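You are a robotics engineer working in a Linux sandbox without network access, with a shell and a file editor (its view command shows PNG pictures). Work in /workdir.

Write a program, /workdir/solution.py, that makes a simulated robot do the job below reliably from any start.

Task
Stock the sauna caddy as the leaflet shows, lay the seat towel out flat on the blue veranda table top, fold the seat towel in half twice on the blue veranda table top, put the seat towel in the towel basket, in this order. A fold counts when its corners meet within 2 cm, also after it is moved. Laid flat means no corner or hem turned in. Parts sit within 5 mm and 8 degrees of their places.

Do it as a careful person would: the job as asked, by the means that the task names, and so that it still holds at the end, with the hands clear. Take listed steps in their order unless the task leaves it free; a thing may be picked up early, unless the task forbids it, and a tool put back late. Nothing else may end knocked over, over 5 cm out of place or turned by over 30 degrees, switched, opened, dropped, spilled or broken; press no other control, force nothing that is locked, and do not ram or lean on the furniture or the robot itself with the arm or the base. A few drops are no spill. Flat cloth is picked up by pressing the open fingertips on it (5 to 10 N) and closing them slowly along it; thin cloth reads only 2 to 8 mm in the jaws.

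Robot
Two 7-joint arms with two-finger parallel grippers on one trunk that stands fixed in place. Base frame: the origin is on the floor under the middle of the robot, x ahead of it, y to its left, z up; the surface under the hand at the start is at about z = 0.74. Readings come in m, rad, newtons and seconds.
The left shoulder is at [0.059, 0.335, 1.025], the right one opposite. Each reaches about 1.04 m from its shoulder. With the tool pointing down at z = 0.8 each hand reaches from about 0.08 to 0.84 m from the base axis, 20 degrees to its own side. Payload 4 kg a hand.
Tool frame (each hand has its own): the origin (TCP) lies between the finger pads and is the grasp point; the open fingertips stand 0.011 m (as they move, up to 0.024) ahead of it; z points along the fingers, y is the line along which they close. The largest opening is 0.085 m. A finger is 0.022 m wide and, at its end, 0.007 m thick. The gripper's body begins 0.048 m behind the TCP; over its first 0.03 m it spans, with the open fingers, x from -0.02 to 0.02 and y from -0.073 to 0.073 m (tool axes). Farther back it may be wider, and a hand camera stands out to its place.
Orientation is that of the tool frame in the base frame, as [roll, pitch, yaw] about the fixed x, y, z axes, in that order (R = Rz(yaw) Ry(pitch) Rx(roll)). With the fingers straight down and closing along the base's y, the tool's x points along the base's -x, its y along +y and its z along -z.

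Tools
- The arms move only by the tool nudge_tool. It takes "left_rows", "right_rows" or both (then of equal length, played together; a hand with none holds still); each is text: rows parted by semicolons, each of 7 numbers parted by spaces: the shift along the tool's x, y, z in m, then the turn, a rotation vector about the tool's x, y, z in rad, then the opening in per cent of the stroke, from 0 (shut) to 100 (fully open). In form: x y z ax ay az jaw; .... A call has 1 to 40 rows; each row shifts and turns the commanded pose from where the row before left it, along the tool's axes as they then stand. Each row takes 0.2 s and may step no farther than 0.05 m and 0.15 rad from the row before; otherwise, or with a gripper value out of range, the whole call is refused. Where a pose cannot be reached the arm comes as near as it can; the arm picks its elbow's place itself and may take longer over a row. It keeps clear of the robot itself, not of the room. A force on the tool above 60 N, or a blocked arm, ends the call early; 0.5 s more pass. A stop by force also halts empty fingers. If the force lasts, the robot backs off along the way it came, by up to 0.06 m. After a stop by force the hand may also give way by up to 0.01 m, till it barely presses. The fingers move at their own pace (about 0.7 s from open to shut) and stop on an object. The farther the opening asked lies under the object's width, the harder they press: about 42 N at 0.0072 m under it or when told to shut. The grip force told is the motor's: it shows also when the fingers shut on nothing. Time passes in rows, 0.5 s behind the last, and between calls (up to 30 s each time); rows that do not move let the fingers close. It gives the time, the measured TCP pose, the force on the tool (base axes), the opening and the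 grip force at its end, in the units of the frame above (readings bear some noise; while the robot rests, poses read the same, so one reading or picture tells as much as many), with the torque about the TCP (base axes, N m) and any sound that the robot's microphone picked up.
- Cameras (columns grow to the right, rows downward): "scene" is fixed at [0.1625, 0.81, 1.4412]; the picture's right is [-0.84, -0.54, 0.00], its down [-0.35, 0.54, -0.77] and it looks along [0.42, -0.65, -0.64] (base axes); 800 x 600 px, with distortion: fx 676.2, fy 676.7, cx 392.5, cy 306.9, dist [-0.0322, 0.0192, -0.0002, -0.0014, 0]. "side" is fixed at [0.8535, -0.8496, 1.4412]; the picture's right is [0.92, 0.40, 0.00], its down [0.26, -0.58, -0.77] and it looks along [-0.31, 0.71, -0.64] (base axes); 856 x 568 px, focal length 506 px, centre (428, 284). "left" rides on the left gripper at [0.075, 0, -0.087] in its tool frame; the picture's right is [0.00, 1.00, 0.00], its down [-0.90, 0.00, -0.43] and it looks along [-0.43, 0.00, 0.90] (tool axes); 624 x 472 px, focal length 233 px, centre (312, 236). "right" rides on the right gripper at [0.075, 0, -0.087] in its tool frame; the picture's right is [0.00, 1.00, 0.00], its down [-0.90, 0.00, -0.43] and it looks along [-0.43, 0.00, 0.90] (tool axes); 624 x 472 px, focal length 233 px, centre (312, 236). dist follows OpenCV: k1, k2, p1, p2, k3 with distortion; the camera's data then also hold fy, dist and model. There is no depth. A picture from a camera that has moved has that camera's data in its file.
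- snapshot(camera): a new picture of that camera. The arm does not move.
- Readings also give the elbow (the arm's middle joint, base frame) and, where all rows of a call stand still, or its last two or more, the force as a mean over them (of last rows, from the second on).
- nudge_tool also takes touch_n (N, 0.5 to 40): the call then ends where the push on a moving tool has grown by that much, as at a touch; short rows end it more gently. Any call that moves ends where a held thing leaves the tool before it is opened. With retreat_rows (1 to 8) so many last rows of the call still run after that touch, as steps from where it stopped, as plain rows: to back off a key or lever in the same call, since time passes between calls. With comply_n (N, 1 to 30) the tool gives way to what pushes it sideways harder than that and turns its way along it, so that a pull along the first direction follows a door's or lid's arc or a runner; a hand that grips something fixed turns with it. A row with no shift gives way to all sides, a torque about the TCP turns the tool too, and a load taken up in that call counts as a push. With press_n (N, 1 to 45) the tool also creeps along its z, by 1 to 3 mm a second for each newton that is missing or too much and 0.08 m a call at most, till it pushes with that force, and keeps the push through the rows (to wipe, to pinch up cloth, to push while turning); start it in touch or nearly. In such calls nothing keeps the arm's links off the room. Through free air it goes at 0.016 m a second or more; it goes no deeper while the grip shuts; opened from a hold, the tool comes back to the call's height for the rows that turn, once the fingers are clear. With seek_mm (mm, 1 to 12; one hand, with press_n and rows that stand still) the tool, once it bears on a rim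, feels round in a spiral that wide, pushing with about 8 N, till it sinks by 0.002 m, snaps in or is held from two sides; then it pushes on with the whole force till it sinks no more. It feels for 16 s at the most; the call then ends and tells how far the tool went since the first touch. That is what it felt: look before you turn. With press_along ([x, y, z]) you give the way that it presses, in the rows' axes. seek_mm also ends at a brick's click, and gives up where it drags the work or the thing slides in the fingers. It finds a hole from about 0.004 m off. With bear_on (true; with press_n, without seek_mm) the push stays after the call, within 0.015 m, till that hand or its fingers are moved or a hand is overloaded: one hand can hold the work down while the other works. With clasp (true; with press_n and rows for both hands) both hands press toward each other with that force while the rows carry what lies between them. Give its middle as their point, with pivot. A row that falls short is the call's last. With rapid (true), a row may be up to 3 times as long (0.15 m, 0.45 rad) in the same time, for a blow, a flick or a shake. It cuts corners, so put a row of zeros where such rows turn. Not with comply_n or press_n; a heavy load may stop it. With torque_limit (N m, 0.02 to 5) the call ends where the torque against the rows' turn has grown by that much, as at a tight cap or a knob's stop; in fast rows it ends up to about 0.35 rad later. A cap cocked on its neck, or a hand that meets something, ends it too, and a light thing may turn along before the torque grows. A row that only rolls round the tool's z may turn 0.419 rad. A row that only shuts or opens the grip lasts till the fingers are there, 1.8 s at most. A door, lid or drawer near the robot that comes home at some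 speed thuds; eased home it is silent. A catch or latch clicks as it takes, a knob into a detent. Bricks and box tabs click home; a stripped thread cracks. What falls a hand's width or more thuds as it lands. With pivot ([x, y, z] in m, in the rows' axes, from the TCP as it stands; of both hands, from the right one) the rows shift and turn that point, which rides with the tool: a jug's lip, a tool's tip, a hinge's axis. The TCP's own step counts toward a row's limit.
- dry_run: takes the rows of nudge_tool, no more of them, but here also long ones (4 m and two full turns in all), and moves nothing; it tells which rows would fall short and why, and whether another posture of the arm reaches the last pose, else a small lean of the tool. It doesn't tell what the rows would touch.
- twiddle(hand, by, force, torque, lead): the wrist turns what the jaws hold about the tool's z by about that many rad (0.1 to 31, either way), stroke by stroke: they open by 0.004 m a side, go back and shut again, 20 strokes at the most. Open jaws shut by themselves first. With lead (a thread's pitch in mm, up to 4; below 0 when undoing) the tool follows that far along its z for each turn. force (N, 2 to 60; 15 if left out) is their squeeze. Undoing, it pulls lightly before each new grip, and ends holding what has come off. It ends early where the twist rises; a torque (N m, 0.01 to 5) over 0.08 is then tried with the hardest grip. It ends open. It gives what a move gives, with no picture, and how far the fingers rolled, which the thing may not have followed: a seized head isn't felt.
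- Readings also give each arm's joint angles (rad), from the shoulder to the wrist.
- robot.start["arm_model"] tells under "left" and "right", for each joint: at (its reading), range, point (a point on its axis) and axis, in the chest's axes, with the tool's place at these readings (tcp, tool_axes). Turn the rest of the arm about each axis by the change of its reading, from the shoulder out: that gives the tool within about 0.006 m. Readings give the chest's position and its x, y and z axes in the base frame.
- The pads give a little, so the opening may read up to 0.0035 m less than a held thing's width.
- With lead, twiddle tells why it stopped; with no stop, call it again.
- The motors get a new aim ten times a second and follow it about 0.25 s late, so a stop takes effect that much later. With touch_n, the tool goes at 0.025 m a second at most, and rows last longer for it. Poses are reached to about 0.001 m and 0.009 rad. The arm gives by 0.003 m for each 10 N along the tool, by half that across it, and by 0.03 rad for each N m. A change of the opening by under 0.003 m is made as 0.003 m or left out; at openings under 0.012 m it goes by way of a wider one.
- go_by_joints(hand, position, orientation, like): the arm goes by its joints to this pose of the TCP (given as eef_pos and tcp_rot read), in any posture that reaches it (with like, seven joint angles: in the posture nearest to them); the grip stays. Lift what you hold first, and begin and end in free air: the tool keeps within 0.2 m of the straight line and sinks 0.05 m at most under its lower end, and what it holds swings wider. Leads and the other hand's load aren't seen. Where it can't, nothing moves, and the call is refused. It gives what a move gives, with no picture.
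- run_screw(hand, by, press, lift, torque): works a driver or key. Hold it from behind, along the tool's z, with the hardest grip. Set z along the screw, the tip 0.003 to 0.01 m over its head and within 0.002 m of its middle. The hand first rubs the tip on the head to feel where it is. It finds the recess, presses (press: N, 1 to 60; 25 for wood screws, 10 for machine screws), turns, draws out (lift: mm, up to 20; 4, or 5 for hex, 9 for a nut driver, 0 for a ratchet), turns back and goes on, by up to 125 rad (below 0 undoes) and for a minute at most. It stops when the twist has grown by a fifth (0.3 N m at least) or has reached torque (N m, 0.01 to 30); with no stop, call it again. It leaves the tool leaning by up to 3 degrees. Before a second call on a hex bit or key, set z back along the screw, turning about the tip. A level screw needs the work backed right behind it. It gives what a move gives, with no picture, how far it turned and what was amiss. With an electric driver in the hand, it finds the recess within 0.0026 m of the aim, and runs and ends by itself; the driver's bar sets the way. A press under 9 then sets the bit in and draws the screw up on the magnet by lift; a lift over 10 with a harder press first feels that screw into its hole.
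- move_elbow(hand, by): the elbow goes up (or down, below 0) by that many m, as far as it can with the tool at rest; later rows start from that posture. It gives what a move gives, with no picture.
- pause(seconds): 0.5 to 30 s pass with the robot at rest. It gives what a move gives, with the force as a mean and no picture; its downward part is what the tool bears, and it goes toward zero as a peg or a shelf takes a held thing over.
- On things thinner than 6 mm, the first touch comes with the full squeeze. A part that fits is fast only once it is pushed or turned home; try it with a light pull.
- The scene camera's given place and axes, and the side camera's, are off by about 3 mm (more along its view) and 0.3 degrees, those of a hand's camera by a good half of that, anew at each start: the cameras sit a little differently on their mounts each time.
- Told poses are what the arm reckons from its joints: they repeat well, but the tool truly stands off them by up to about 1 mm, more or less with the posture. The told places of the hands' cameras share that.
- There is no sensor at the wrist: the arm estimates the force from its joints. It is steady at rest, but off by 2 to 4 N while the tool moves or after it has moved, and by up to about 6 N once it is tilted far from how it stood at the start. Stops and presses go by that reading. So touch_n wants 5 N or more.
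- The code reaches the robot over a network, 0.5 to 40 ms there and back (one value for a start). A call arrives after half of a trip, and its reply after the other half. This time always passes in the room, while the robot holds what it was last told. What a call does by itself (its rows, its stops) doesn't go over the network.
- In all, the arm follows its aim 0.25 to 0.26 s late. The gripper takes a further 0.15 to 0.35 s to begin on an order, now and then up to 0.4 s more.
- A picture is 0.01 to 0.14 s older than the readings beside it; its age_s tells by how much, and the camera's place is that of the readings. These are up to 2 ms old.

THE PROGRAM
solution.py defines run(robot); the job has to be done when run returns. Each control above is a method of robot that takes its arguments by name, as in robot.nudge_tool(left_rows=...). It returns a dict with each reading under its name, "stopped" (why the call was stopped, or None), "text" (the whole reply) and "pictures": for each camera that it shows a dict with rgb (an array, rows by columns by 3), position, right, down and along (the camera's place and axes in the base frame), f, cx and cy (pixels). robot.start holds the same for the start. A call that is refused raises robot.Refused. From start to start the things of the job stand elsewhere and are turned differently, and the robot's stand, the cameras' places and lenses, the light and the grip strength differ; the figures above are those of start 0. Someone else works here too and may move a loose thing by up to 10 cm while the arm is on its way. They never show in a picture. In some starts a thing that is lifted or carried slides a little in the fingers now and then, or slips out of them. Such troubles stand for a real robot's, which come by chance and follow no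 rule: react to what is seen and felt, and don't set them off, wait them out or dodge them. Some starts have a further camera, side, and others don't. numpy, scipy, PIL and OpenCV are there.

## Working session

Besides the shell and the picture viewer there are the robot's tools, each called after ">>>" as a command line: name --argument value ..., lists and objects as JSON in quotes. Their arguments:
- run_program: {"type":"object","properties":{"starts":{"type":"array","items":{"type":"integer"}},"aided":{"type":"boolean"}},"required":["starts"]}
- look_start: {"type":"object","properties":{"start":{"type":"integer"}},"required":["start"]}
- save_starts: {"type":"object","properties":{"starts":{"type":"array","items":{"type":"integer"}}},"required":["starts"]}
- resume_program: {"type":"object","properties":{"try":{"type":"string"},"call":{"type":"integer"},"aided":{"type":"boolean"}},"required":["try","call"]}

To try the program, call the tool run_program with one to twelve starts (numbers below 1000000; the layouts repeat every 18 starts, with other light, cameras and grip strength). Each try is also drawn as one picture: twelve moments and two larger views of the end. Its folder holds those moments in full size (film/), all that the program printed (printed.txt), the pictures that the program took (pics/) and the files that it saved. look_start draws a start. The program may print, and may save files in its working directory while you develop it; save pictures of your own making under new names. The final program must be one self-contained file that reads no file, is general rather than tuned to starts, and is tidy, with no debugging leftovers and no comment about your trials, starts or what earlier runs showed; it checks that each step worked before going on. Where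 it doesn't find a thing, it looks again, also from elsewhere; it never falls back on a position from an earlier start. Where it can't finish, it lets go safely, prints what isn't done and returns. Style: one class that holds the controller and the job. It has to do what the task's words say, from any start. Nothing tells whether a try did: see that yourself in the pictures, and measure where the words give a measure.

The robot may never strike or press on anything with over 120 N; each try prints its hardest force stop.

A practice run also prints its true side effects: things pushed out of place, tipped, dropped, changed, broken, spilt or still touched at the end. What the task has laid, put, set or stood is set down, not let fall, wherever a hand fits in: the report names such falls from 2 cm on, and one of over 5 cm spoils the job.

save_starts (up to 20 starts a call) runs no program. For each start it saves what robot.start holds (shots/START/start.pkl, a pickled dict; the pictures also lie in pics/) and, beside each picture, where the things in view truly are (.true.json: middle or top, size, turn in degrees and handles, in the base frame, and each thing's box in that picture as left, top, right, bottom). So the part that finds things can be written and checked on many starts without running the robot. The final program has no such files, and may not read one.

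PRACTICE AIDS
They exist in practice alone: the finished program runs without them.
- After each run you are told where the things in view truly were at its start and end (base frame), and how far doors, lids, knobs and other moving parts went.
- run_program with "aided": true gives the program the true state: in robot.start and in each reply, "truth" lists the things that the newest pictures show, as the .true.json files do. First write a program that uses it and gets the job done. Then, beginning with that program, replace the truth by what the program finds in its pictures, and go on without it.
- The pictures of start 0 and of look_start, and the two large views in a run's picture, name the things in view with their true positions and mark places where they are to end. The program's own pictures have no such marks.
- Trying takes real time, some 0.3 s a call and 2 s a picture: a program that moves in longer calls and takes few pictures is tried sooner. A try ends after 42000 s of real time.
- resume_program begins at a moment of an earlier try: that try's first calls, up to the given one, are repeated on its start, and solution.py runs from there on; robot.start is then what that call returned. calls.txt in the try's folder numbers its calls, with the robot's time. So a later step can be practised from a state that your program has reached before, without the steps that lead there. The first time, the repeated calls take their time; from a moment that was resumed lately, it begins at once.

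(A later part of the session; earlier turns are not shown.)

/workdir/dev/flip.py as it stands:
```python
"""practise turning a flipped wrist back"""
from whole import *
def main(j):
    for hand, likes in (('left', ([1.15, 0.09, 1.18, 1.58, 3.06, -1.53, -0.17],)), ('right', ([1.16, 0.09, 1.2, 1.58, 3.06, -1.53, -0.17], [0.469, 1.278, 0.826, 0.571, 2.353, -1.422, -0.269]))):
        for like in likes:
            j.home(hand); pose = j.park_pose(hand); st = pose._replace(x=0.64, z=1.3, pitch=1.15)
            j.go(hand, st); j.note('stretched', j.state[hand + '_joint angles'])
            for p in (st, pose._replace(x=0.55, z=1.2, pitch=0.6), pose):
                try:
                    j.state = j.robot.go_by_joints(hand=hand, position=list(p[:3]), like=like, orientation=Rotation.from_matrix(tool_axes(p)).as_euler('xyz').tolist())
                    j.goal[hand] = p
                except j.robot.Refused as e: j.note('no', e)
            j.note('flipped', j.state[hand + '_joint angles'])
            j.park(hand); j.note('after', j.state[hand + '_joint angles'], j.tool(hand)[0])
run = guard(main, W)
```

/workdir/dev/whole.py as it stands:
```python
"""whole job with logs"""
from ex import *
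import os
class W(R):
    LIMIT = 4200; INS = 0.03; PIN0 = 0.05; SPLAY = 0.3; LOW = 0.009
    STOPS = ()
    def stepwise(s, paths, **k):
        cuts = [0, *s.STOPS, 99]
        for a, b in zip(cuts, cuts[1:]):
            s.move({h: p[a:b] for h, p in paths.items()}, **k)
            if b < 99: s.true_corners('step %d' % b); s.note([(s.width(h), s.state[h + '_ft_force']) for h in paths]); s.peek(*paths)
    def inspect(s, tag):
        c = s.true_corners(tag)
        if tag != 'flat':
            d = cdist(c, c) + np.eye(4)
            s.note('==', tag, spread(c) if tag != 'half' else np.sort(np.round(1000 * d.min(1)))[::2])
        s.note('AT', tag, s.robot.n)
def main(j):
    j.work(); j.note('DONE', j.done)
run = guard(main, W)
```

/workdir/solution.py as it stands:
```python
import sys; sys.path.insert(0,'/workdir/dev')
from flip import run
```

>>> run_program --starts '[2]' --aided true

```text
start 2: the program ran to its end; ended at 98 s after 31 calls; force stops 0; side effects: none; picture: runs/151_start2/film.png
truly, at the start (base frame, m): sauna caddy middle [0.458, 0.451, 0.751], turned -72.0 degrees; brown scent bottle middle [0.56, 0.113, 0.785], turned 12.0 degrees; green scent bottle middle [0.623, 0.137, 0.785], turned -70.0 degrees; grey scent bottle middle [0.398, 0.045, 0.785], turned -65.0 degrees; foot balm pot middle [0.278, 0.171, 0.766], turned 80.0 degrees; round yellow soap middle [0.312, 0.008, 0.758], turned 90.0 degrees; round bath brush middle [0.351, 0.142, 0.773], turned 159.0 degrees; berry cordial can middle [0.452, 0.179, 0.786], turned 37.0 degrees; berry cordial can middle [0.546, 0.035, 0.786], turned 141.0 degrees; seat towel middle [0.396, -0.115, 0.759], its own corners [[0.406, -0.01, 0.741], [0.461, -0.158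, 0.741], [0.342, -0.23, 0.742], [0.297, -0.063, 0.756]], 27% lying open; blue veranda table top top [0.57, -0.05, 0.74], turned -90.0 degrees; towel basket top [0.52, -0.409, 0.745], turned -95.0 degrees; sauna caddy leaflet middle [0.767, 0.287, 0.873], turned -89.0 degrees; towel basket middle [0.52, -0.409, 0.76], turned -95.0 degrees
truly, at the end (base frame, m): sauna caddy middle [0.458, 0.451, 0.751], turned -72.0 degrees; brown scent bottle middle [0.56, 0.113, 0.785], turned 12.0 degrees; green scent bottle middle [0.623, 0.137, 0.785], turned -70.0 degrees; grey scent bottle middle [0.398, 0.045, 0.785], turned -65.0 degrees; foot balm pot middle [0.278, 0.171, 0.766], turned 80.0 degrees; round yellow soap middle [0.312, 0.008, 0.758], turned 90.0 degrees; round bath brush middle [0.351, 0.142, 0.773], turned 159.0 degrees; berry cordial can middle [0.452, 0.179, 0.786], turned 37.0 degrees; berry cordial can middle [0.546, 0.035, 0.786], turned 141.0 degrees; seat towel middle [0.396, -0.115, 0.759], its own corners [[0.406, -0.01, 0.741], [0.461, -0.158, 0.741], [0.342, -0.23, 0.742], [0.297, -0.063, 0.756]], 27% lying open; blue veranda table top top [0.57, -0.05, 0.74], turned -90.0 degrees; towel basket top [0.52, -0.409, 0.745], turned -95.0 degrees; towel basket middle [0.52, -0.409, 0.76], turned -95.0 degrees
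```

```bash
cd /workdir; cut -c1-260 runs/151_start2/log.txt
```

```text
[3 v-1 t5 r4] stretched [-0.29, 0.023, -0.571, 1.609, 0.873, 0.59, 2.157]
[6 v-1 t18 r12] flipped [1.157, 0.086, 1.192, 1.58, 3.058, -1.529, -0.166]
[7 v-1 t19 r13] HOME left [1.154, 0.096, 1.192, 1.578, 3.058, -1.532, -0.155]
[8 v-1 t31 r21] after [-0.45, 0.094, -0.588, 1.539, 0.049, 1.524, 2.805] [0.3997 0.3001 1.1203]
[11 v-1 t37 r25] stretched [-0.375, 0.031, -0.674, 1.606, 0.901, 0.607, 2.138]
[14 v-1 t49 r34] flipped [1.162, 0.08, 1.187, 1.585, 3.067, -1.524, -0.175]
[15 v-1 t50 r35] HOME right [1.15, 0.096, 1.19, 1.576, 3.056, -1.532, -0.159]
[15 v-1 t50 r35] REFUSED it found no way there; nothing moved
[19 v-1 t66 r46] after [-0.443, 0.096, -0.592, 1.538, 0.058, 1.524, 2.789] [ 0.4    -0.2993  1.1199]
[21 v-1 t70 r48] stretched [-0.347, 0.024, -0.627, 1.611, 0.873, 0.583, 2.161]
[24 v-1 t83 r57] flipped [1.265, 0.506, 1.874, 1.581, 2.656, -1.707, 0.379]
[25 v-1 t84 r58] HOME right [1.269, 0.506, 1.876, 1.583, 2.656, -1.707, 0.377]
[25 v-1 t84 r58] REFUSED it found no way there; nothing moved
[29 v-1 t98 r68] after [-0.522, 0.101, -0.677, 1.539, 0.065, 1.52, 2.787] [ 0.3999 -0.3002  1.1197]
```

```bash
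cd /workdir; for s in 93 121 101 92; do sed '/STOCKED/q' runs/150_start$s/log.txt | grep -E "STOP|SETBACK|lying|sits|thud" | sed -E 's/stopped in row [0-9]+ \(left hand\): //; s/; the commanded.*//; s/ v[0-9]+ t[0-9]+ r[0-9]+//; s/(0\.[0-9]{3})[0-9]+/\1/g' | tr '\n' ';' | cut -c1-900; echo; echo; done; for d in runs/150_*; do echo -n "${d#runs/150_start}: "; sed -n '/STOCKED/,/AT flat/p' $d/log.txt | grep -E "T round|LAY|STEP smooth|kite|C flat" | awk '/T round/{printf "%s ", $8} /LAY/{printf "%s ", $6} /smooth/{printf "iron "} /kite/{printf "K "} /C flat/{gsub(/[][,]/,""); printf "z %s %s %s %s top %s", $9,$12,$15,$18,$19; exit}'; echo; done
```

```text
  [56] STOP the held thing left the tool;[57] SETBACK green bottle;[69] sits green bottle 0.2 [0.014];[69] lying green bottle 0.139 [0.591  0.080 0.757 ] 4.80838898038469;[71] lying close 0.117 [0.591 0.080 0.757 ] 4.76038898038469;  [152] STOP the held thing left the tool;[153] SETBACK grey bottle;[165] sits grey bottle 0.2 [0.010];[165] lying grey bottle 0.197 [0.663 0.193 0.757] 5.890486225480862;[167] lying close 0.205 [0.663 0.192 0.757 ] 5.890486225480862;


  [56] STOP the held thing left the tool;[57] SETBACK green bottle;[69] sits green bottle 0.2 [0.015];[69] lying green bottle 0.132 [0.526 0.158 0.757 ] 2.556893571891069;[71] lying close 0.132 [0.526 0.158 0.757 ] 2.604893571891069;


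  [25] STOP the held thing left the tool;[26] SETBACK first can;[38] sits first can 0.21 [0.046];[38] lying second can 0.094 [0.611  0.063  0.766] 5.105088062083414;[40] lying close 0.152 [0.609 0.066 0.766] 8.246680715673207;  [167] STOP the held thing left the tool;  [167] !! heard: thud;[168] SETBACK soap;


  [27] STOP the held thing left the tool;[28] SETBACK first can;[40] sits first can 0.45 [0.416];


0: 0.27 K K 0.52 side 0.7 near 1.0 iron 0.99 z 0 3 4 0 top 0.752
101: 0.27 K 0.48 side 0.89 near 0.98 z 1 0 6 1 top 0.751
105: 0.27 K K 0.48 K 0.51 side 0.78 far 0.78 near 1.0 iron 1.0 z 0 0 13 0 top 0.756
109: 0.27 K K 0.54 side 0.83 far 0.99 iron 0.99 z 0 10 0 0 top 0.751
114: 0.27 K 0.55 side 0.94 far 0.94 side 0.98 z 3 0 4 13 top 0.755
118: 0.24 K 0.22 K 0.42 side 0.85 near 0.99 iron 0.99 z 0 12 0 1 top 0.753
121: 0.27 K K 0.23 K K 0.52 side 0.57 side 0.97 iron 0.95 flip 0.9 near 0.99 iron 0.25 K 0.51 side 0.78 far 0.97 z 4 0 0 10 top 0.751
122: 0.27 K 0.33 side 0.65 near 1.0 z 3 0 3 1 top 0.748
4: 0.27 K K 0.55 side 0.76 near 0.98 iron 1.0 z 0 0 1 14 top 0.755
92: 0.27 K 0.48 side 0.97 iron 0.97 z 0 0 4 0 top 0.752
93: 0.27 K K K 0.56 near 0.96 iron 0.95 flip 0.99 z 0 0 8 0 top 0.75
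99: 0.27 K 0.4 K 0.47 K K 0.55 near 0.85 far 0.99 z 1 9 3 0 top 0.75
```

```bash
cd /workdir/dev; cat > once.py <<'EOF'
"""whole job with logs, one round only"""
from whole import *
core.LAST_ROUND = 0; core.PATIENCE = 1100
EOF
printf "import sys; sys.path.insert(0,'/workdir/dev')\nfrom once import run\n" > ../solution.py; python3 -c "import once"; cp core.py core_152.py
```

```text
(no output)
```

>>> run_program --starts '[129,136,140,143,128,132,138,142,126,130,133,141]' --aided true

```text
start 129: the program ran to its end; ended at 1043 s after 575 calls; force stops 0; side effects: none; picture: runs/152_start129/film.png
truly, at the start (base frame, m): sauna caddy middle [0.473, 0.561, 0.751], turned 115.0 degrees; brown scent bottle middle [0.479, 0.303, 0.785], turned 155.0 degrees; green scent bottle middle [0.588, 0.142, 0.785], turned 103.0 degrees; grey scent bottle middle [0.608, 0.213, 0.785], turned -35.0 degrees; foot balm pot middle [0.351, 0.342, 0.766], turned 102.0 degrees; round yellow soap middle [0.411, 0.201, 0.758], turned -47.0 degrees; round bath brush middle [0.508, 0.208, 0.773], turned 154.0 degrees; berry cordial can middle [0.285, 0.178, 0.786], turned 116.0 degrees; berry cordial can middle [0.569, 0.308, 0.786], turned 21.0 degrees; seat towel middle [0.446, 0.035, 0.759], its own corners [[0.456, 0.14, 0.741], [0.511, -0.008, 0.741], [0.392, -0.081, 0.742], [0.347, 0.086, 0.756]], 27% lying open; blue veranda table top top [0.62, 0.1, 0.74], turned -90.0 degrees; towel basket top [0.465, -0.278, 0.745], turned -90.0 degrees; towel basket middle [0.465, -0.278, 0.76], turned -90.0 degrees; sauna caddy leaflet middle [0.825, 0.49, 0.873], turned -81.0 degrees
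truly, at the end (base frame, m): sauna caddy middle [0.473, 0.561, 0.751], turned 115.0 degrees; brown scent bottle middle [0.448, 0.51, 0.793], turned 169.0 degrees; green scent bottle middle [0.418, 0.574, 0.793], turned 43.0 degrees; grey scent bottle middle [0.518, 0.543, 0.793], turned -28.0 degrees; foot balm pot middle [0.489, 0.605, 0.774], turned 103.0 degrees; round yellow soap middle [0.589, 0.575, 0.766], turned -47.0 degrees; round bath brush middle [0.559, 0.639, 0.781], turned 161.0 degrees; berry cordial can middle [0.349, 0.541, 0.794], turned 78.0 degrees; berry cordial can middle [0.379, 0.477, 0.794], turned 21.0 degrees; seat towel middle [0.471, -0.284, 0.748], its own corners [[0.369, -0.36, 0.755], [0.362, -0.358, 0.746], [0.36, -0.358, 0.747], [0.368, -0.356, 0.75]], 26% lying open; blue veranda table top top [0.62, 0.1, 0.74], turned -90.0 degrees; towel basket top [0.465, -0.278, 0.745], turned -90.0 degrees; towel basket middle [0.465, -0.278, 0.76], turned -90.0 degrees

start 136: the program ran to its end; ended at 539 s after 295 calls; force stops 0; side effects: none; picture: runs/152_start136/film.png
truly, at the start (base frame, m): sauna caddy middle [0.497, 0.561, 0.751], turned -101.0 degrees; brown scent bottle middle [0.639, 0.393, 0.785], turned -139.0 degrees; green scent bottle middle [0.591, 0.295, 0.785], turned -108.0 degrees; grey scent bottle middle [0.402, 0.164, 0.785], turned -139.0 degrees; foot balm pot middle [0.525, 0.304, 0.766], turned 79.0 degrees; round yellow soap middle [0.324, 0.155, 0.758], turned 179.0 degrees; round bath brush middle [0.399, 0.316, 0.773], turned -123.0 degrees; berry cordial can middle [0.545, 0.378, 0.786], turned -71.0 degrees; berry cordial can middle [0.608, 0.161, 0.786], turned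 -18.0 degrees; seat towel middle [0.465, 0.054, 0.761], its own corners [[0.468, 0.169, 0.741], [0.53, 0.02, 0.741], [0.432, -0.065, 0.741], [0.409, 0.116, 0.743]], 24% lying open; blue veranda table top top [0.62, 0.1, 0.74], turned -90.0 degrees; towel basket top [0.557, -0.292, 0.745], turned -90.0 degrees; towel basket middle [0.557, -0.292, 0.76], turned -90.0 degrees; sauna caddy leaflet middle [0.821, 0.381, 0.873], turned -93.0 degrees
truly, at the end (base frame, m): sauna caddy middle [0.497, 0.561, 0.751], turned -101.0 degrees; brown scent bottle middle [0.547, 0.587, 0.793], turned -125.0 degrees; green scent bottle middle [0.533, 0.519, 0.793], turned -123.0 degrees; grey scent bottle middle [0.473, 0.603, 0.793], turned -140.0 degrees; foot balm pot middle [0.458, 0.534, 0.774], turned 78.0 degrees; round yellow soap middle [0.395, 0.617, 0.766], turned 180.0 degrees; round bath brush middle [0.382, 0.549, 0.781], turned -123.0 degrees; berry cordial can middle [0.622, 0.572, 0.794], turned -71.0 degrees; berry cordial can middle [0.607, 0.504, 0.794], turned -18.0 degrees; seat towel middle [0.495, 0.111, 0.756], its own corners [[0.532, 0.171, 0.743], [0.554, -0.048, 0.75], [0.589, 0.085, 0.742], [0.573, 0.159, 0.741]], 26% lying open; blue veranda table top top [0.62, 0.1, 0.74], turned -90.0 degrees; towel basket top [0.557, -0.292, 0.745], turned -90.0 degrees; towel basket middle [0.557, -0.292, 0.76], turned -90.0 degrees
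Not done: fold it once; fold it again; put it in the basket

start 140: the program ran to its end; ended at 934 s after 493 calls; force stops 0; side effects: none; picture: runs/152_start140/film.png
truly, at the start (base frame, m): sauna caddy middle [0.52, 0.503, 0.751], turned -80.0 degrees; brown scent bottle middle [0.558, 0.367, 0.785], turned -152.0 degrees; green scent bottle middle [0.593, 0.263, 0.785], turned 4.0 degrees; grey scent bottle middle [0.653, 0.175, 0.785], turned 31.0 degrees; foot balm pot middle [0.509, 0.163, 0.766], turned 122.0 degrees; round yellow soap middle [0.37, 0.152, 0.758], turned 21.0 degrees; round bath brush middle [0.489, 0.252, 0.773], turned -124.0 degrees; berry cordial can middle [0.578, 0.078, 0.786], turned -172.0 degrees; berry cordial can middle [0.694, 0.084, 0.786], turned 26.0 degrees; seat towel middle [0.446, -0.015, 0.759], its own corners [[0.456, 0.09, 0.741], [0.511, -0.058, 0.741], [0.392, -0.131, 0.742], [0.347, 0.036, 0.756]], 27% lying open; blue veranda table top top [0.62, 0.05, 0.74], turned -90.0 degrees; towel basket top [0.586, -0.29, 0.745], turned -92.0 degrees; towel basket middle [0.586, -0.29, 0.76], turned -92.0 degrees; sauna caddy leaflet middle [0.833, 0.447, 0.873], turned -87.0 degrees
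truly, at the end (base frame, m): sauna caddy middle [0.52, 0.503, 0.751], turned -80.0 degrees; brown scent bottle middle [0.556, 0.545, 0.793], turned -137.0 degrees; green scent bottle middle [0.568, 0.476, 0.793], turned -63.0 degrees; grey scent bottle middle [0.479, 0.531, 0.793], turned 31.0 degrees; foot balm pot middle [0.491, 0.463, 0.774], turned 114.0 degrees; round yellow soap middle [0.404, 0.52, 0.766], turned 22.0 degrees; round bath brush middle [0.416, 0.451, 0.781], turned -123.0 degrees; berry cordial can middle [0.632, 0.558, 0.794], turned -172.0 degrees; berry cordial can middle [0.643, 0.488, 0.794], turned -27.0 degrees; seat towel middle [0.589, -0.293, 0.749], its own corners [[0.482, -0.363, 0.754], [0.479, -0.361, 0.75], [0.476, -0.36, 0.746], [0.482, -0.363, 0.755]], 26% lying open; blue veranda table top top [0.62, 0.05, 0.74], turned -90.0 degrees; towel basket top [0.586, -0.29, 0.745], turned -92.0 degrees; towel basket middle [0.586, -0.29, 0.76], turned -92.0 degrees

start 143: the program ran to its end; ended at 788 s after 421 calls; force stops 0; side effects: none; picture: runs/152_start143/film.png
truly, at the start (base frame, m): sauna caddy middle [0.523, 0.588, 0.751], turned -42.0 degrees; brown scent bottle middle [0.484, 0.236, 0.785], turned -7.0 degrees; green scent bottle middle [0.391, 0.305, 0.785], turned -174.0 degrees; grey scent bottle middle [0.727, 0.197, 0.785], turned 174.0 degrees; foot balm pot middle [0.331, 0.305, 0.766], turned 97.0 degrees; round yellow soap middle [0.309, 0.443, 0.758], turned 16.0 degrees; round bath brush middle [0.616, 0.156, 0.773], turned -148.0 degrees; berry cordial can middle [0.655, 0.353, 0.786], turned 85.0 degrees; berry cordial can middle [0.567, 0.246, 0.786], turned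 96.0 degrees; seat towel middle [0.446, 0.035, 0.759], its own corners [[0.456, 0.14, 0.741], [0.511, -0.008, 0.741], [0.392, -0.08, 0.742], [0.347, 0.087, 0.756]], 27% lying open; blue veranda table top top [0.62, 0.1, 0.74], turned -90.0 degrees; towel basket top [0.48, -0.276, 0.745], turned -75.0 degrees; towel basket middle [0.48, -0.276, 0.76], turned -75.0 degrees; sauna caddy leaflet middle [0.833, 0.481, 0.873], turned -86.0 degrees
truly, at the end (base frame, m): sauna caddy middle [0.523, 0.588, 0.751], turned -42.0 degrees; brown scent bottle middle [0.526, 0.643, 0.793], turned 9.0 degrees; green scent bottle middle [0.578, 0.596, 0.793], turned 103.0 degrees; grey scent bottle middle [0.474, 0.587, 0.793], turned 174.0 degrees; foot balm pot middle [0.527, 0.539, 0.774], turned 98.0 degrees; round yellow soap middle [0.423, 0.529, 0.766], turned 13.0 degrees; round bath brush middle [0.476, 0.48, 0.781], turned -32.0 degrees; berry cordial can middle [0.576, 0.701, 0.794], turned 85.0 degrees; berry cordial can middle [0.628, 0.654, 0.794], turned 43.0 degrees; seat towel middle [0.483, -0.277, 0.749], its own corners [[0.408, -0.379, 0.754], [0.398, -0.379, 0.748], [0.397, -0.379, 0.75], [0.402, -0.378, 0.751]], 26% lying open; blue veranda table top top [0.62, 0.1, 0.74], turned -90.0 degrees; towel basket top [0.48, -0.276, 0.745], turned -75.0 degrees; towel basket middle [0.48, -0.276, 0.76], turned -75.0 degrees

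start 128: the program ran to its end; ended at 675 s after 384 calls; force stops 0; side effects: none; picture: runs/152_start128/film.png
truly, at the start (base frame, m): sauna caddy middle [0.458, 0.451, 0.751], turned -72.0 degrees; brown scent bottle middle [0.56, 0.113, 0.785], turned 12.0 degrees; green scent bottle middle [0.623, 0.136, 0.785], turned -70.0 degrees; grey scent bottle middle [0.398, 0.045, 0.785], turned -65.0 degrees; foot balm pot middle [0.278, 0.171, 0.766], turned 80.0 degrees; round yellow soap middle [0.312, 0.008, 0.758], turned 90.0 degrees; round bath brush middle [0.351, 0.141, 0.773], turned 159.0 degrees; berry cordial can middle [0.452, 0.178, 0.786], turned 37.0 degrees; berry cordial can middle [0.546, 0.035, 0.786], turned 141.0 degrees; seat towel middle [0.396, -0.115, 0.759], its own corners [[0.406, -0.01, 0.741], [0.461, -0.158, 0.741], [0.342, -0.231, 0.742], [0.297, -0.064, 0.756]], 27% lying open; blue veranda table top top [0.57, -0.05, 0.74], turned -90.0 degrees; towel basket top [0.52, -0.409, 0.745], turned -95.0 degrees; towel basket middle [0.52, -0.409, 0.76], turned -95.0 degrees; sauna caddy leaflet middle [0.767, 0.287, 0.873], turned -89.0 degrees
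truly, at the end (base frame, m): sauna caddy middle [0.458, 0.451, 0.751], turned -72.0 degrees; brown scent bottle middle [0.49, 0.498, 0.793], turned 27.0 degrees; green scent bottle middle [0.511, 0.431, 0.793], turned -78.0 degrees; grey scent bottle middle [0.416, 0.472, 0.793], turned -28.0 degrees; foot balm pot middle [0.435, 0.406, 0.774], turned 92.0 degrees; round yellow soap middle [0.342, 0.451, 0.766], turned 89.0 degrees; round bath brush middle [0.363, 0.383, 0.781], turned 159.0 degrees; berry cordial can middle [0.562, 0.52, 0.794], turned 37.0 degrees; berry cordial can middle [0.584, 0.454, 0.794], turned 51.0 degrees; seat towel middle [0.521, -0.412, 0.749], its own corners [[0.408, -0.48, 0.752], [0.412, -0.48, 0.749], [0.409, -0.478, 0.749], [0.418, -0.486, 0.752]], 26% lying open; blue veranda table top top [0.57, -0.05, 0.74], turned -90.0 degrees; towel basket top [0.52, -0.409, 0.745], turned -95.0 degrees; towel basket middle [0.52, -0.409, 0.76], turned -95.0 degrees

start 132: the program ran to its end; ended at 831 s after 458 calls; force stops 0; side effects: none; picture: runs/152_start132/film.png
truly, at the start (base frame, m): sauna caddy middle [0.451, 0.451, 0.751], turned -91.0 degrees; brown scent bottle middle [0.365, 0.175, 0.785], turned -151.0 degrees; green scent bottle middle [0.666, 0.126, 0.785], turned 7.0 degrees; grey scent bottle middle [0.394, 0.267, 0.785], turned -158.0 degrees; foot balm pot middle [0.291, 0.272, 0.766], turned -63.0 degrees; round yellow soap middle [0.266, 0.157, 0.758], turned 153.0 degrees; round bath brush middle [0.615, 0.046, 0.773], turned -133.0 degrees; berry cordial can middle [0.445, 0.151, 0.786], turned 104.0 degrees; berry cordial can middle [0.474, 0.238, 0.786], turned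 122.0 degrees; seat towel middle [0.396, -0.065, 0.759], its own corners [[0.406, 0.04, 0.741], [0.461, -0.108, 0.741], [0.342, -0.18, 0.742], [0.297, -0.013, 0.756]], 27% lying open; blue veranda table top top [0.57, 0.0, 0.74], turned -90.0 degrees; towel basket top [0.547, -0.383, 0.745], turned -81.0 degrees; sauna caddy leaflet middle [0.769, 0.409, 0.873], turned -90.0 degrees; towel basket middle [0.547, -0.383, 0.76], turned -81.0 degrees
truly, at the end (base frame, m): sauna caddy middle [0.451, 0.451, 0.751], turned -91.0 degrees; brown scent bottle middle [0.494, 0.484, 0.793], turned -45.0 degrees; green scent bottle middle [0.495, 0.414, 0.793], turned -68.0 degrees; grey scent bottle middle [0.418, 0.486, 0.793], turned -159.0 degrees; foot balm pot middle [0.416, 0.415, 0.774], turned -60.0 degrees; round yellow soap middle [0.339, 0.488, 0.766], turned 158.0 degrees; round bath brush middle [0.338, 0.417, 0.781], turned -120.0 degrees; berry cordial can middle [0.57, 0.411, 0.794], turned -1.0 degrees; berry cordial can middle [0.572, 0.482, 0.794], turned 121.0 degrees; seat towel middle [0.544, -0.393, 0.749], its own corners [[0.443, -0.473, 0.76], [0.449, -0.476, 0.746], [0.448, -0.48, 0.749], [0.446, -0.476, 0.758]], 26% lying open; blue veranda table top top [0.57, 0.0, 0.74], turned -90.0 degrees; towel basket top [0.547, -0.383, 0.745], turned -81.0 degrees; towel basket middle [0.547, -0.383, 0.76], turned -81.0 degrees

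start 138: the program ran to its end; ended at 623 s after 383 calls; force stops 0; side effects: none; picture: runs/152_start138/film.png
truly, at the start (base frame, m): sauna caddy middle [0.467, 0.405, 0.751], turned -106.0 degrees; brown scent bottle middle [0.365, 0.054, 0.785], turned -21.0 degrees; green scent bottle middle [0.593, 0.131, 0.785], turned -97.0 degrees; grey scent bottle middle [0.605, 0.192, 0.785], turned -51.0 degrees; foot balm pot middle [0.309, 0.153, 0.766], turned 176.0 degrees; round yellow soap middle [0.596, 0.03, 0.758], turned 32.0 degrees; round bath brush middle [0.281, 0.073, 0.773], turned -104.0 degrees; berry cordial can middle [0.476, 0.241, 0.786], turned 92.0 degrees; berry cordial can middle [0.479, 0.103, 0.786], turned 64.0 degrees; seat towel middle [0.396, -0.065, 0.759], its own corners [[0.406, 0.04, 0.741], [0.461, -0.108, 0.741], [0.342, -0.18, 0.742], [0.297, -0.013, 0.756]], 27% lying open; blue veranda table top top [0.57, 0.0, 0.74], turned -90.0 degrees; towel basket top [0.498, -0.392, 0.745], turned -77.0 degrees; towel basket middle [0.498, -0.392, 0.76], turned -77.0 degrees; sauna caddy leaflet middle [0.773, 0.359, 0.873], turned -89.0 degrees
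truly, at the end (base frame, m): sauna caddy middle [0.467, 0.405, 0.751], turned -106.0 degrees; brown scent bottle middle [0.518, 0.426, 0.793], turned -59.0 degrees; green scent bottle middle [0.5, 0.36, 0.793], turned -38.0 degrees; grey scent bottle middle [0.443, 0.448, 0.793], turned -51.0 degrees; foot balm pot middle [0.424, 0.38, 0.774], turned -176.0 degrees; round yellow soap middle [0.369, 0.469, 0.766], turned 37.0 degrees; round bath brush middle [0.35, 0.401, 0.781], turned -105.0 degrees; berry cordial can middle [0.573, 0.339, 0.794], turned -5.0 degrees; berry cordial can middle [0.591, 0.407, 0.794], turned 63.0 degrees; seat towel middle [0.501, -0.392, 0.749], its own corners [[0.417, -0.492, 0.757], [0.421, -0.486, 0.752], [0.407, -0.48, 0.759], [0.418, -0.491, 0.75]], 26% lying open; blue veranda table top top [0.57, 0.0, 0.74], turned -90.0 degrees; towel basket top [0.498, -0.392, 0.745], turned -77.0 degrees; towel basket middle [0.498, -0.392, 0.76], turned -77.0 degrees

start 142: the program ran to its end; ended at 737 s after 412 calls; force stops 0; side effects: none; picture: runs/152_start142/film.png
truly, at the start (base frame, m): sauna caddy middle [0.445, 0.461, 0.751], turned 91.0 degrees; brown scent bottle middle [0.456, 0.207, 0.785], turned 43.0 degrees; green scent bottle middle [0.512, 0.143, 0.785], turned -25.0 degrees; grey scent bottle middle [0.45, 0.066, 0.785], turned 73.0 degrees; foot balm pot middle [0.329, 0.277, 0.766], turned -108.0 degrees; round yellow soap middle [0.31, 0.101, 0.758], turned -97.0 degrees; round bath brush middle [0.378, 0.154, 0.773], turned 1.0 degrees; berry cordial can middle [0.502, 0.325, 0.786], turned 176.0 degrees; berry cordial can middle [0.656, -0.008, 0.786], turned 9.0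 degrees; seat towel middle [0.396, -0.115, 0.759], its own corners [[0.406, -0.01, 0.741], [0.461, -0.158, 0.741], [0.342, -0.231, 0.742], [0.297, -0.064, 0.756]], 27% lying open; blue veranda table top top [0.57, -0.05, 0.74], turned -90.0 degrees; towel basket top [0.458, -0.416, 0.745], turned -84.0 degrees; sauna caddy leaflet middle [0.762, 0.264, 0.873], turned -91.0 degrees; towel basket middle [0.458, -0.416, 0.76], turned -84.0 degrees
truly, at the end (base frame, m): sauna caddy middle [0.445, 0.461, 0.751], turned 91.0 degrees; brown scent bottle middle [0.404, 0.427, 0.793], turned 95.0 degrees; green scent bottle middle [0.403, 0.497, 0.793], turned 40.0 degrees; grey scent bottle middle [0.479, 0.425, 0.793], turned 72.0 degrees; foot balm pot middle [0.479, 0.497, 0.774], turned -110.0 degrees; round yellow soap middle [0.557, 0.428, 0.766], turned -97.0 degrees; round bath brush middle [0.556, 0.498, 0.781], turned 1.0 degrees; berry cordial can middle [0.325, 0.495, 0.794], turned 175.0 degrees; berry cordial can middle [0.327, 0.424, 0.794], turned 7.0 degrees; seat towel middle [0.3, -0.015, 0.743], its own corners [[0.233, -0.094, 0.757], [0.188, -0.072, 0.744], [0.213, -0.082, 0.71], [0.249, -0.092, 0.751]], 26% lying open; blue veranda table top top [0.57, -0.05, 0.74], turned -90.0 degrees; towel basket top [0.458, -0.416, 0.745], turned -84.0 degrees; towel basket middle [0.458, -0.416, 0.76], turned -84.0 degrees
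Not done: fold it again; put it in the basket

start 126: the program ran to its end; ended at 1041 s after 539 calls; force stops 0; side effects: none; picture: runs/152_start126/film.png
truly, at the start (base frame, m): sauna caddy middle [0.624, 0.397, 0.751], turned -97.0 degrees; brown scent bottle middle [0.557, 0.236, 0.785], turned -179.0 degrees; green scent bottle middle [0.739, 0.134, 0.785], turned -42.0 degrees; grey scent bottle middle [0.589, 0.069, 0.785], turned 160.0 degrees; foot balm pot middle [0.453, 0.125, 0.766], turned 87.0 degrees; round yellow soap middle [0.47, -0.024, 0.758], turned 64.0 degrees; round bath brush middle [0.493, 0.202, 0.773], turned 22.0 degrees; berry cordial can middle [0.609, 0.159, 0.786], turned -103.0 degrees; berry cordial can middle [0.716, 0.054, 0.786], turned 119.0 degrees; seat towel middle [0.546, -0.115, 0.759], its own corners [[0.556, -0.01, 0.741], [0.611, -0.158, 0.741], [0.492, -0.231, 0.742], [0.447, -0.064, 0.756]], 27% lying open; blue veranda table top top [0.72, -0.05, 0.74], turned -90.0 degrees; towel basket top [0.595, -0.42, 0.745], turned -90.0 degrees; towel basket middle [0.595, -0.42, 0.76], turned -90.0 degrees
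truly, at the end (base frame, m): sauna caddy middle [0.624, 0.397, 0.751], turned -97.0 degrees; brown scent bottle middle [0.672, 0.426, 0.793], turned -172.0 degrees; green scent bottle middle [0.663, 0.356, 0.793], turned -71.0 degrees; grey scent bottle middle [0.595, 0.435, 0.793], turned 159.0 degrees; foot balm pot middle [0.587, 0.366, 0.774], turned 86.0 degrees; round yellow soap middle [0.518, 0.444, 0.766], turned 64.0 degrees; round bath brush middle [0.511, 0.375, 0.781], turned 25.0 degrees; berry cordial can middle [0.739, 0.346, 0.794], turned -52.0 degrees; berry cordial can middle [0.748, 0.416, 0.794], turned 119.0 degrees; seat towel middle [0.599, -0.423, 0.749], its own corners [[0.512, -0.503, 0.752], [0.492, -0.502, 0.746], [0.493, -0.5, 0.748], [0.497, -0.502, 0.749]], 26% lying open; blue veranda table top top [0.72, -0.05, 0.74], turned -90.0 degrees; towel basket top [0.595, -0.42, 0.745], turned -90.0 degrees; towel basket middle [0.595, -0.42, 0.76], turned -90.0 degrees
Not done: fold it again; put it in the basket

start 130: the program ran to its end; ended at 1023 s after 527 calls; force stops 0; side effects: none; picture: runs/152_start130/film.png
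truly, at the start (base frame, m): sauna caddy middle [0.492, 0.472, 0.751], turned 64.0 degrees; brown scent bottle middle [0.674, 0.213, 0.785], turned 88.0 degrees; green scent bottle middle [0.622, 0.141, 0.785], turned -108.0 degrees; grey scent bottle middle [0.534, 0.16, 0.785], turned 113.0 degrees; foot balm pot middle [0.396, 0.123, 0.766], turned 169.0 degrees; round yellow soap middle [0.348, 0.047, 0.758], turned -174.0 degrees; round bath brush middle [0.362, 0.207, 0.773], turned -112.0 degrees; berry cordial can middle [0.523, 0.257, 0.786], turned -95.0 degrees; berry cordial can middle [0.642, 0.049, 0.786], turned -125.0 degrees; seat towel middle [0.446, -0.065, 0.759], its own corners [[0.456, 0.04, 0.741], [0.511, -0.108, 0.741], [0.392, -0.18, 0.742], [0.347, -0.013, 0.756]], 27% lying open; blue veranda table top top [0.62, 0.0, 0.74], turned -90.0 degrees; towel basket top [0.488, -0.379, 0.745], turned -107.0 degrees; towel basket middle [0.488, -0.379, 0.76], turned -107.0 degrees; sauna caddy leaflet middle [0.845, 0.383, 0.873], turned -89.0 degrees
truly, at the end (base frame, m): sauna caddy middle [0.492, 0.472, 0.751], turned 64.0 degrees; brown scent bottle middle [0.439, 0.458, 0.793], turned 57.0 degrees; green scent bottle middle [0.471, 0.521, 0.793], turned -3.0 degrees; grey scent bottle middle [0.508, 0.426, 0.793], turned 112.0 degrees; foot balm pot middle [0.54, 0.488, 0.774], turned 168.0 degrees; round yellow soap middle [0.578, 0.391, 0.766], turned -174.0 degrees; round bath brush middle [0.609, 0.455, 0.781], turned -113.0 degrees; berry cordial can middle [0.369, 0.495, 0.794], turned -94.0 degrees; berry cordial can middle [0.401, 0.556, 0.794], turned 167.0 degrees; seat towel middle [0.491, -0.382, 0.751], its own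 corners [[0.4, -0.425, 0.755], [0.386, -0.426, 0.746], [0.366, -0.432, 0.756], [0.373, -0.425, 0.76]], 26% lying open; blue veranda table top top [0.62, 0.0, 0.74], turned -90.0 degrees; towel basket top [0.488, -0.379, 0.745], turned -107.0 degrees; towel basket middle [0.488, -0.379, 0.76], turned -107.0 degrees
Not done: fold it again; put it in the basket

start 133: the program ran to its end; ended at 608 s after 354 calls; force stops 0; side effects: none; picture: runs/152_start133/film.png
truly, at the start (base frame, m): sauna caddy middle [0.444, 0.397, 0.751], turned -91.0 degrees; brown scent bottle middle [0.439, 0.126, 0.785], turned -110.0 degrees; green scent bottle middle [0.537, 0.157, 0.785], turned -17.0 degrees; grey scent bottle middle [0.611, 0.188, 0.785], turned 34.0 degrees; foot balm pot middle [0.304, 0.22, 0.766], turned -143.0 degrees; round yellow soap middle [0.296, 0.132, 0.758], turned 31.0 degrees; round bath brush middle [0.51, 0.256, 0.773], turned 49.0 degrees; berry cordial can middle [0.314, 0.038, 0.786], turned -147.0 degrees; berry cordial can middle [0.544, 0.035, 0.786], turned 49.0 degrees; seat towel middle [0.396, -0.065, 0.759], its own corners [[0.406, 0.04, 0.741], [0.461, -0.108, 0.741], [0.342, -0.181, 0.742], [0.297, -0.014, 0.756]], 27% lying open; blue veranda table top top [0.57, 0.0, 0.74], turned -90.0 degrees; towel basket top [0.509, -0.388, 0.745], turned -87.0 degrees; sauna caddy leaflet middle [0.78, 0.308, 0.873], turned -85.0 degrees; towel basket middle [0.509, -0.388, 0.76], turned -87.0 degrees
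truly, at the end (base frame, m): sauna caddy middle [0.444, 0.397, 0.751], turned -91.0 degrees; brown scent bottle middle [0.486, 0.432, 0.793], turned -4.0 degrees; green scent bottle middle [0.487, 0.361, 0.793], turned -54.0 degrees; grey scent bottle middle [0.41, 0.431, 0.793], turned 34.0 degrees; foot balm pot middle [0.409, 0.361, 0.774], turned -144.0 degrees; round yellow soap middle [0.333, 0.435, 0.766], turned 32.0 degrees; round bath brush middle [0.331, 0.364, 0.781], turned 50.0 degrees; berry cordial can middle [0.566, 0.43, 0.794], turned -147.0 degrees; berry cordial can middle [0.564, 0.36, 0.794], turned -33.0 degrees; seat towel middle [0.511, -0.385, 0.749], its own corners [[0.419, -0.476, 0.748], [0.413, -0.472, 0.748], [0.41, -0.473, 0.746], [0.43, -0.476, 0.751]], 26% lying open; blue veranda table top top [0.57, 0.0, 0.74], turned -90.0 degrees; towel basket top [0.509, -0.388, 0.745], turned -87.0 degrees; towel basket middle [0.509, -0.388, 0.76], turned -87.0 degrees

start 141: the program ran to its end; ended at 710 s after 391 calls; force stops 0; side effects: none; picture: runs/152_start141/film.png
truly, at the start (base frame, m): sauna caddy middle [0.575, 0.432, 0.751], turned 130.0 degrees; brown scent bottle middle [0.452, 0.006, 0.785], turned 74.0 degrees; green scent bottle middle [0.684, -0.064, 0.785], turned 176.0 degrees; grey scent bottle middle [0.457, 0.066, 0.785], turned 70.0 degrees; foot balm pot middle [0.464, 0.151, 0.766], turned 89.0 degrees; round yellow soap middle [0.558, 0.054, 0.758], turned -31.0 degrees; round bath brush middle [0.597, 0.216, 0.773], turned -114.0 degrees; berry cordial can middle [0.685, 0.188, 0.786], turned -30.0 degrees; berry cordial can middle [0.657, 0.086, 0.786], turned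 -31.0 degrees; seat towel middle [0.546, -0.115, 0.759], its own corners [[0.556, -0.01, 0.741], [0.611, -0.158, 0.741], [0.492, -0.23, 0.742], [0.447, -0.064, 0.756]], 27% lying open; blue veranda table top top [0.72, -0.05, 0.74], turned -90.0 degrees; towel basket top [0.59, -0.401, 0.745], turned -96.0 degrees; sauna caddy leaflet middle [0.884, 0.228, 0.873], turned -94.0 degrees; towel basket middle [0.59, -0.401, 0.76], turned -96.0 degrees
truly, at the end (base frame, m): sauna caddy middle [0.575, 0.432, 0.751], turned 130.0 degrees; brown scent bottle middle [0.566, 0.376, 0.793], turned 81.0 degrees; green scent bottle middle [0.52, 0.43, 0.793], turned 101.0 degrees; grey scent bottle middle [0.624, 0.427, 0.793], turned 70.0 degrees; foot balm pot middle [0.579, 0.479, 0.774], turned 89.0 degrees; round yellow soap middle [0.684, 0.477, 0.766], turned -31.0 degrees; round bath brush middle [0.638, 0.53, 0.781], turned -114.0 degrees; berry cordial can middle [0.461, 0.381, 0.794], turned -83.0 degrees; berry cordial can middle [0.507, 0.327, 0.794], turned -30.0 degrees; seat towel middle [0.594, -0.405, 0.749], its own corners [[0.479, -0.473, 0.748], [0.478, -0.467, 0.748], [0.481, -0.469, 0.747], [0.493, -0.478, 0.754]], 26% lying open; blue veranda table top top [0.72, -0.05, 0.74], turned -90.0 degrees; towel basket top [0.59, -0.401, 0.745], turned -96.0 degrees; towel basket middle [0.59, -0.401, 0.76], turned -96.0 degrees
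```

```bash
cd /workdir; ls dev | head -100; wc -l dev/core.py; for s in 136 142 130; do echo "=== $s"; grep -E "scooped \[0|chewed|==|mismatch|STEP|TROUBLE|STOCKED" runs/152_start$s/log.txt | cut -c1-220; done
```

```text
__pycache__
air.py
al.py
all.txt
av.py
both.py
build.py
built.py
by.py
c1.py
c2.py
cc.py
core.py
core_012.py
core_032.py
core_037.py
core_040.py
core_051.py
core_053.py
core_078.py
core_083.py
core_084.py
core_089.py
core_092.py
core_093.py
core_094.py
core_100.py
core_103.py
core_113.py
core_117.py
core_130.py
core_138.py
core_141.py
core_149.py
core_152.py
corn.py
count.txt
cp.py
cr.py
crop.py
cz.py
devjob.py
dr.py
e1.py
e_.py
edl.py
ex.py
f2.py
fake.py
flip.py
forced.py
fs.py
ft.py
geo.py
hp.py
hp2.py
hv.py
ir1.py
ir10.py
ir11.py
ir12.py
ir13.py
ir14.py
ir15.py
ir16.py
ir17.py
ir18.py
ir2.py
ir3.py
ir4.py
ir5.py
ir6.py
ir7.py
ir8.py
ir9.py
j1.py
j2.py
last.py
layouts.pkl
lays.py
lf.py
lg
lg.py
lib0.py
lips.py
lv.py
ly.py
mb.py
mont.py
mv.py
neat1.py
neat2.py
neat3.py
nt.pkl
o2.py
once.py
part.py
pk.py
ps.py
1877 dev/core.py
=== 136
[140 v39 t212 r305] STOCKED 1
[216 v52 t387 r1025] STEP smooth 0.015980755134631812
[252 v61 t465 r1183] STEP smooth 0.011485910573375257
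[269 v67 t488 r1214] STEP fold 1
[280 v69 t510 r1252] scooped [0.0009, 0.002] None
=== 142
[138 v39 t203 r289] STOCKED 1
[235 v55 t440 r1229] STEP smooth 0.01617664721617519
[272 v64 t506 r1350] STEP fold 1
[283 v66 t529 r1382] scooped [0.0019, 0.0019] None
[308 v75 t555 r1445] == half [2. 9.]
[308 v75 t555 r1445] STEP turn -0.03740000000000007
[320 v76 t582 r1484] == half [4. 8.]
[320 v76 t582 r1484] STEP fold 2
[331 v78 t611 r1526] scooped [0.0023, 0.0023] None
[355 v87 t637 r1591] == quarter 9
[355 v87 t637 r1591] STEP stow
[366 v89 t662 r1639] == moved 8
[366 v89 t662 r1639] mismatch 0.34374999999999767
[377 v91 t690 r1692] scooped [0.0023, 0.0053] None
[389 v95 t706 r1760] scooped [0.0023, 0.0072] None
[401 v99 t721 r1827] scooped [0.0, 0.0091] None
[407 v101 t725 r1844] chewed right 0.0076
=== 130
[138 v39 t217 r307] STOCKED 1
[379 v77 t774 r2281] STEP smooth 0.012985230011809871
[395 v83 t800 r2315] STEP fold 1
[406 v85 t823 r2354] scooped [0.0019, 0.0019] None
[431 v94 t848 r2437] == half [ 9. 25.]
[431 v94 t848 r2437] STEP turn 0.0
[443 v95 t877 r2495] == half [ 6. 26.]
[443 v95 t877 r2495] STEP fold 2
[454 v97 t905 r2545] scooped [0.0027, 0.0027] None
[479 v106 t934 r2634] == quarter 14
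[479 v106 t934 r2634] STEP stow
[490 v108 t962 r2713] == moved 15
[490 v108 t962 r2714] mismatch 0.2556390348982737
[501 v110 t990 r2807] scooped [0.0065, 0.0043] None
[526 v119 t1021 r2966] == stowed 34
[526 v119 t1021 r2966] mismatch 1.531249999999997
```

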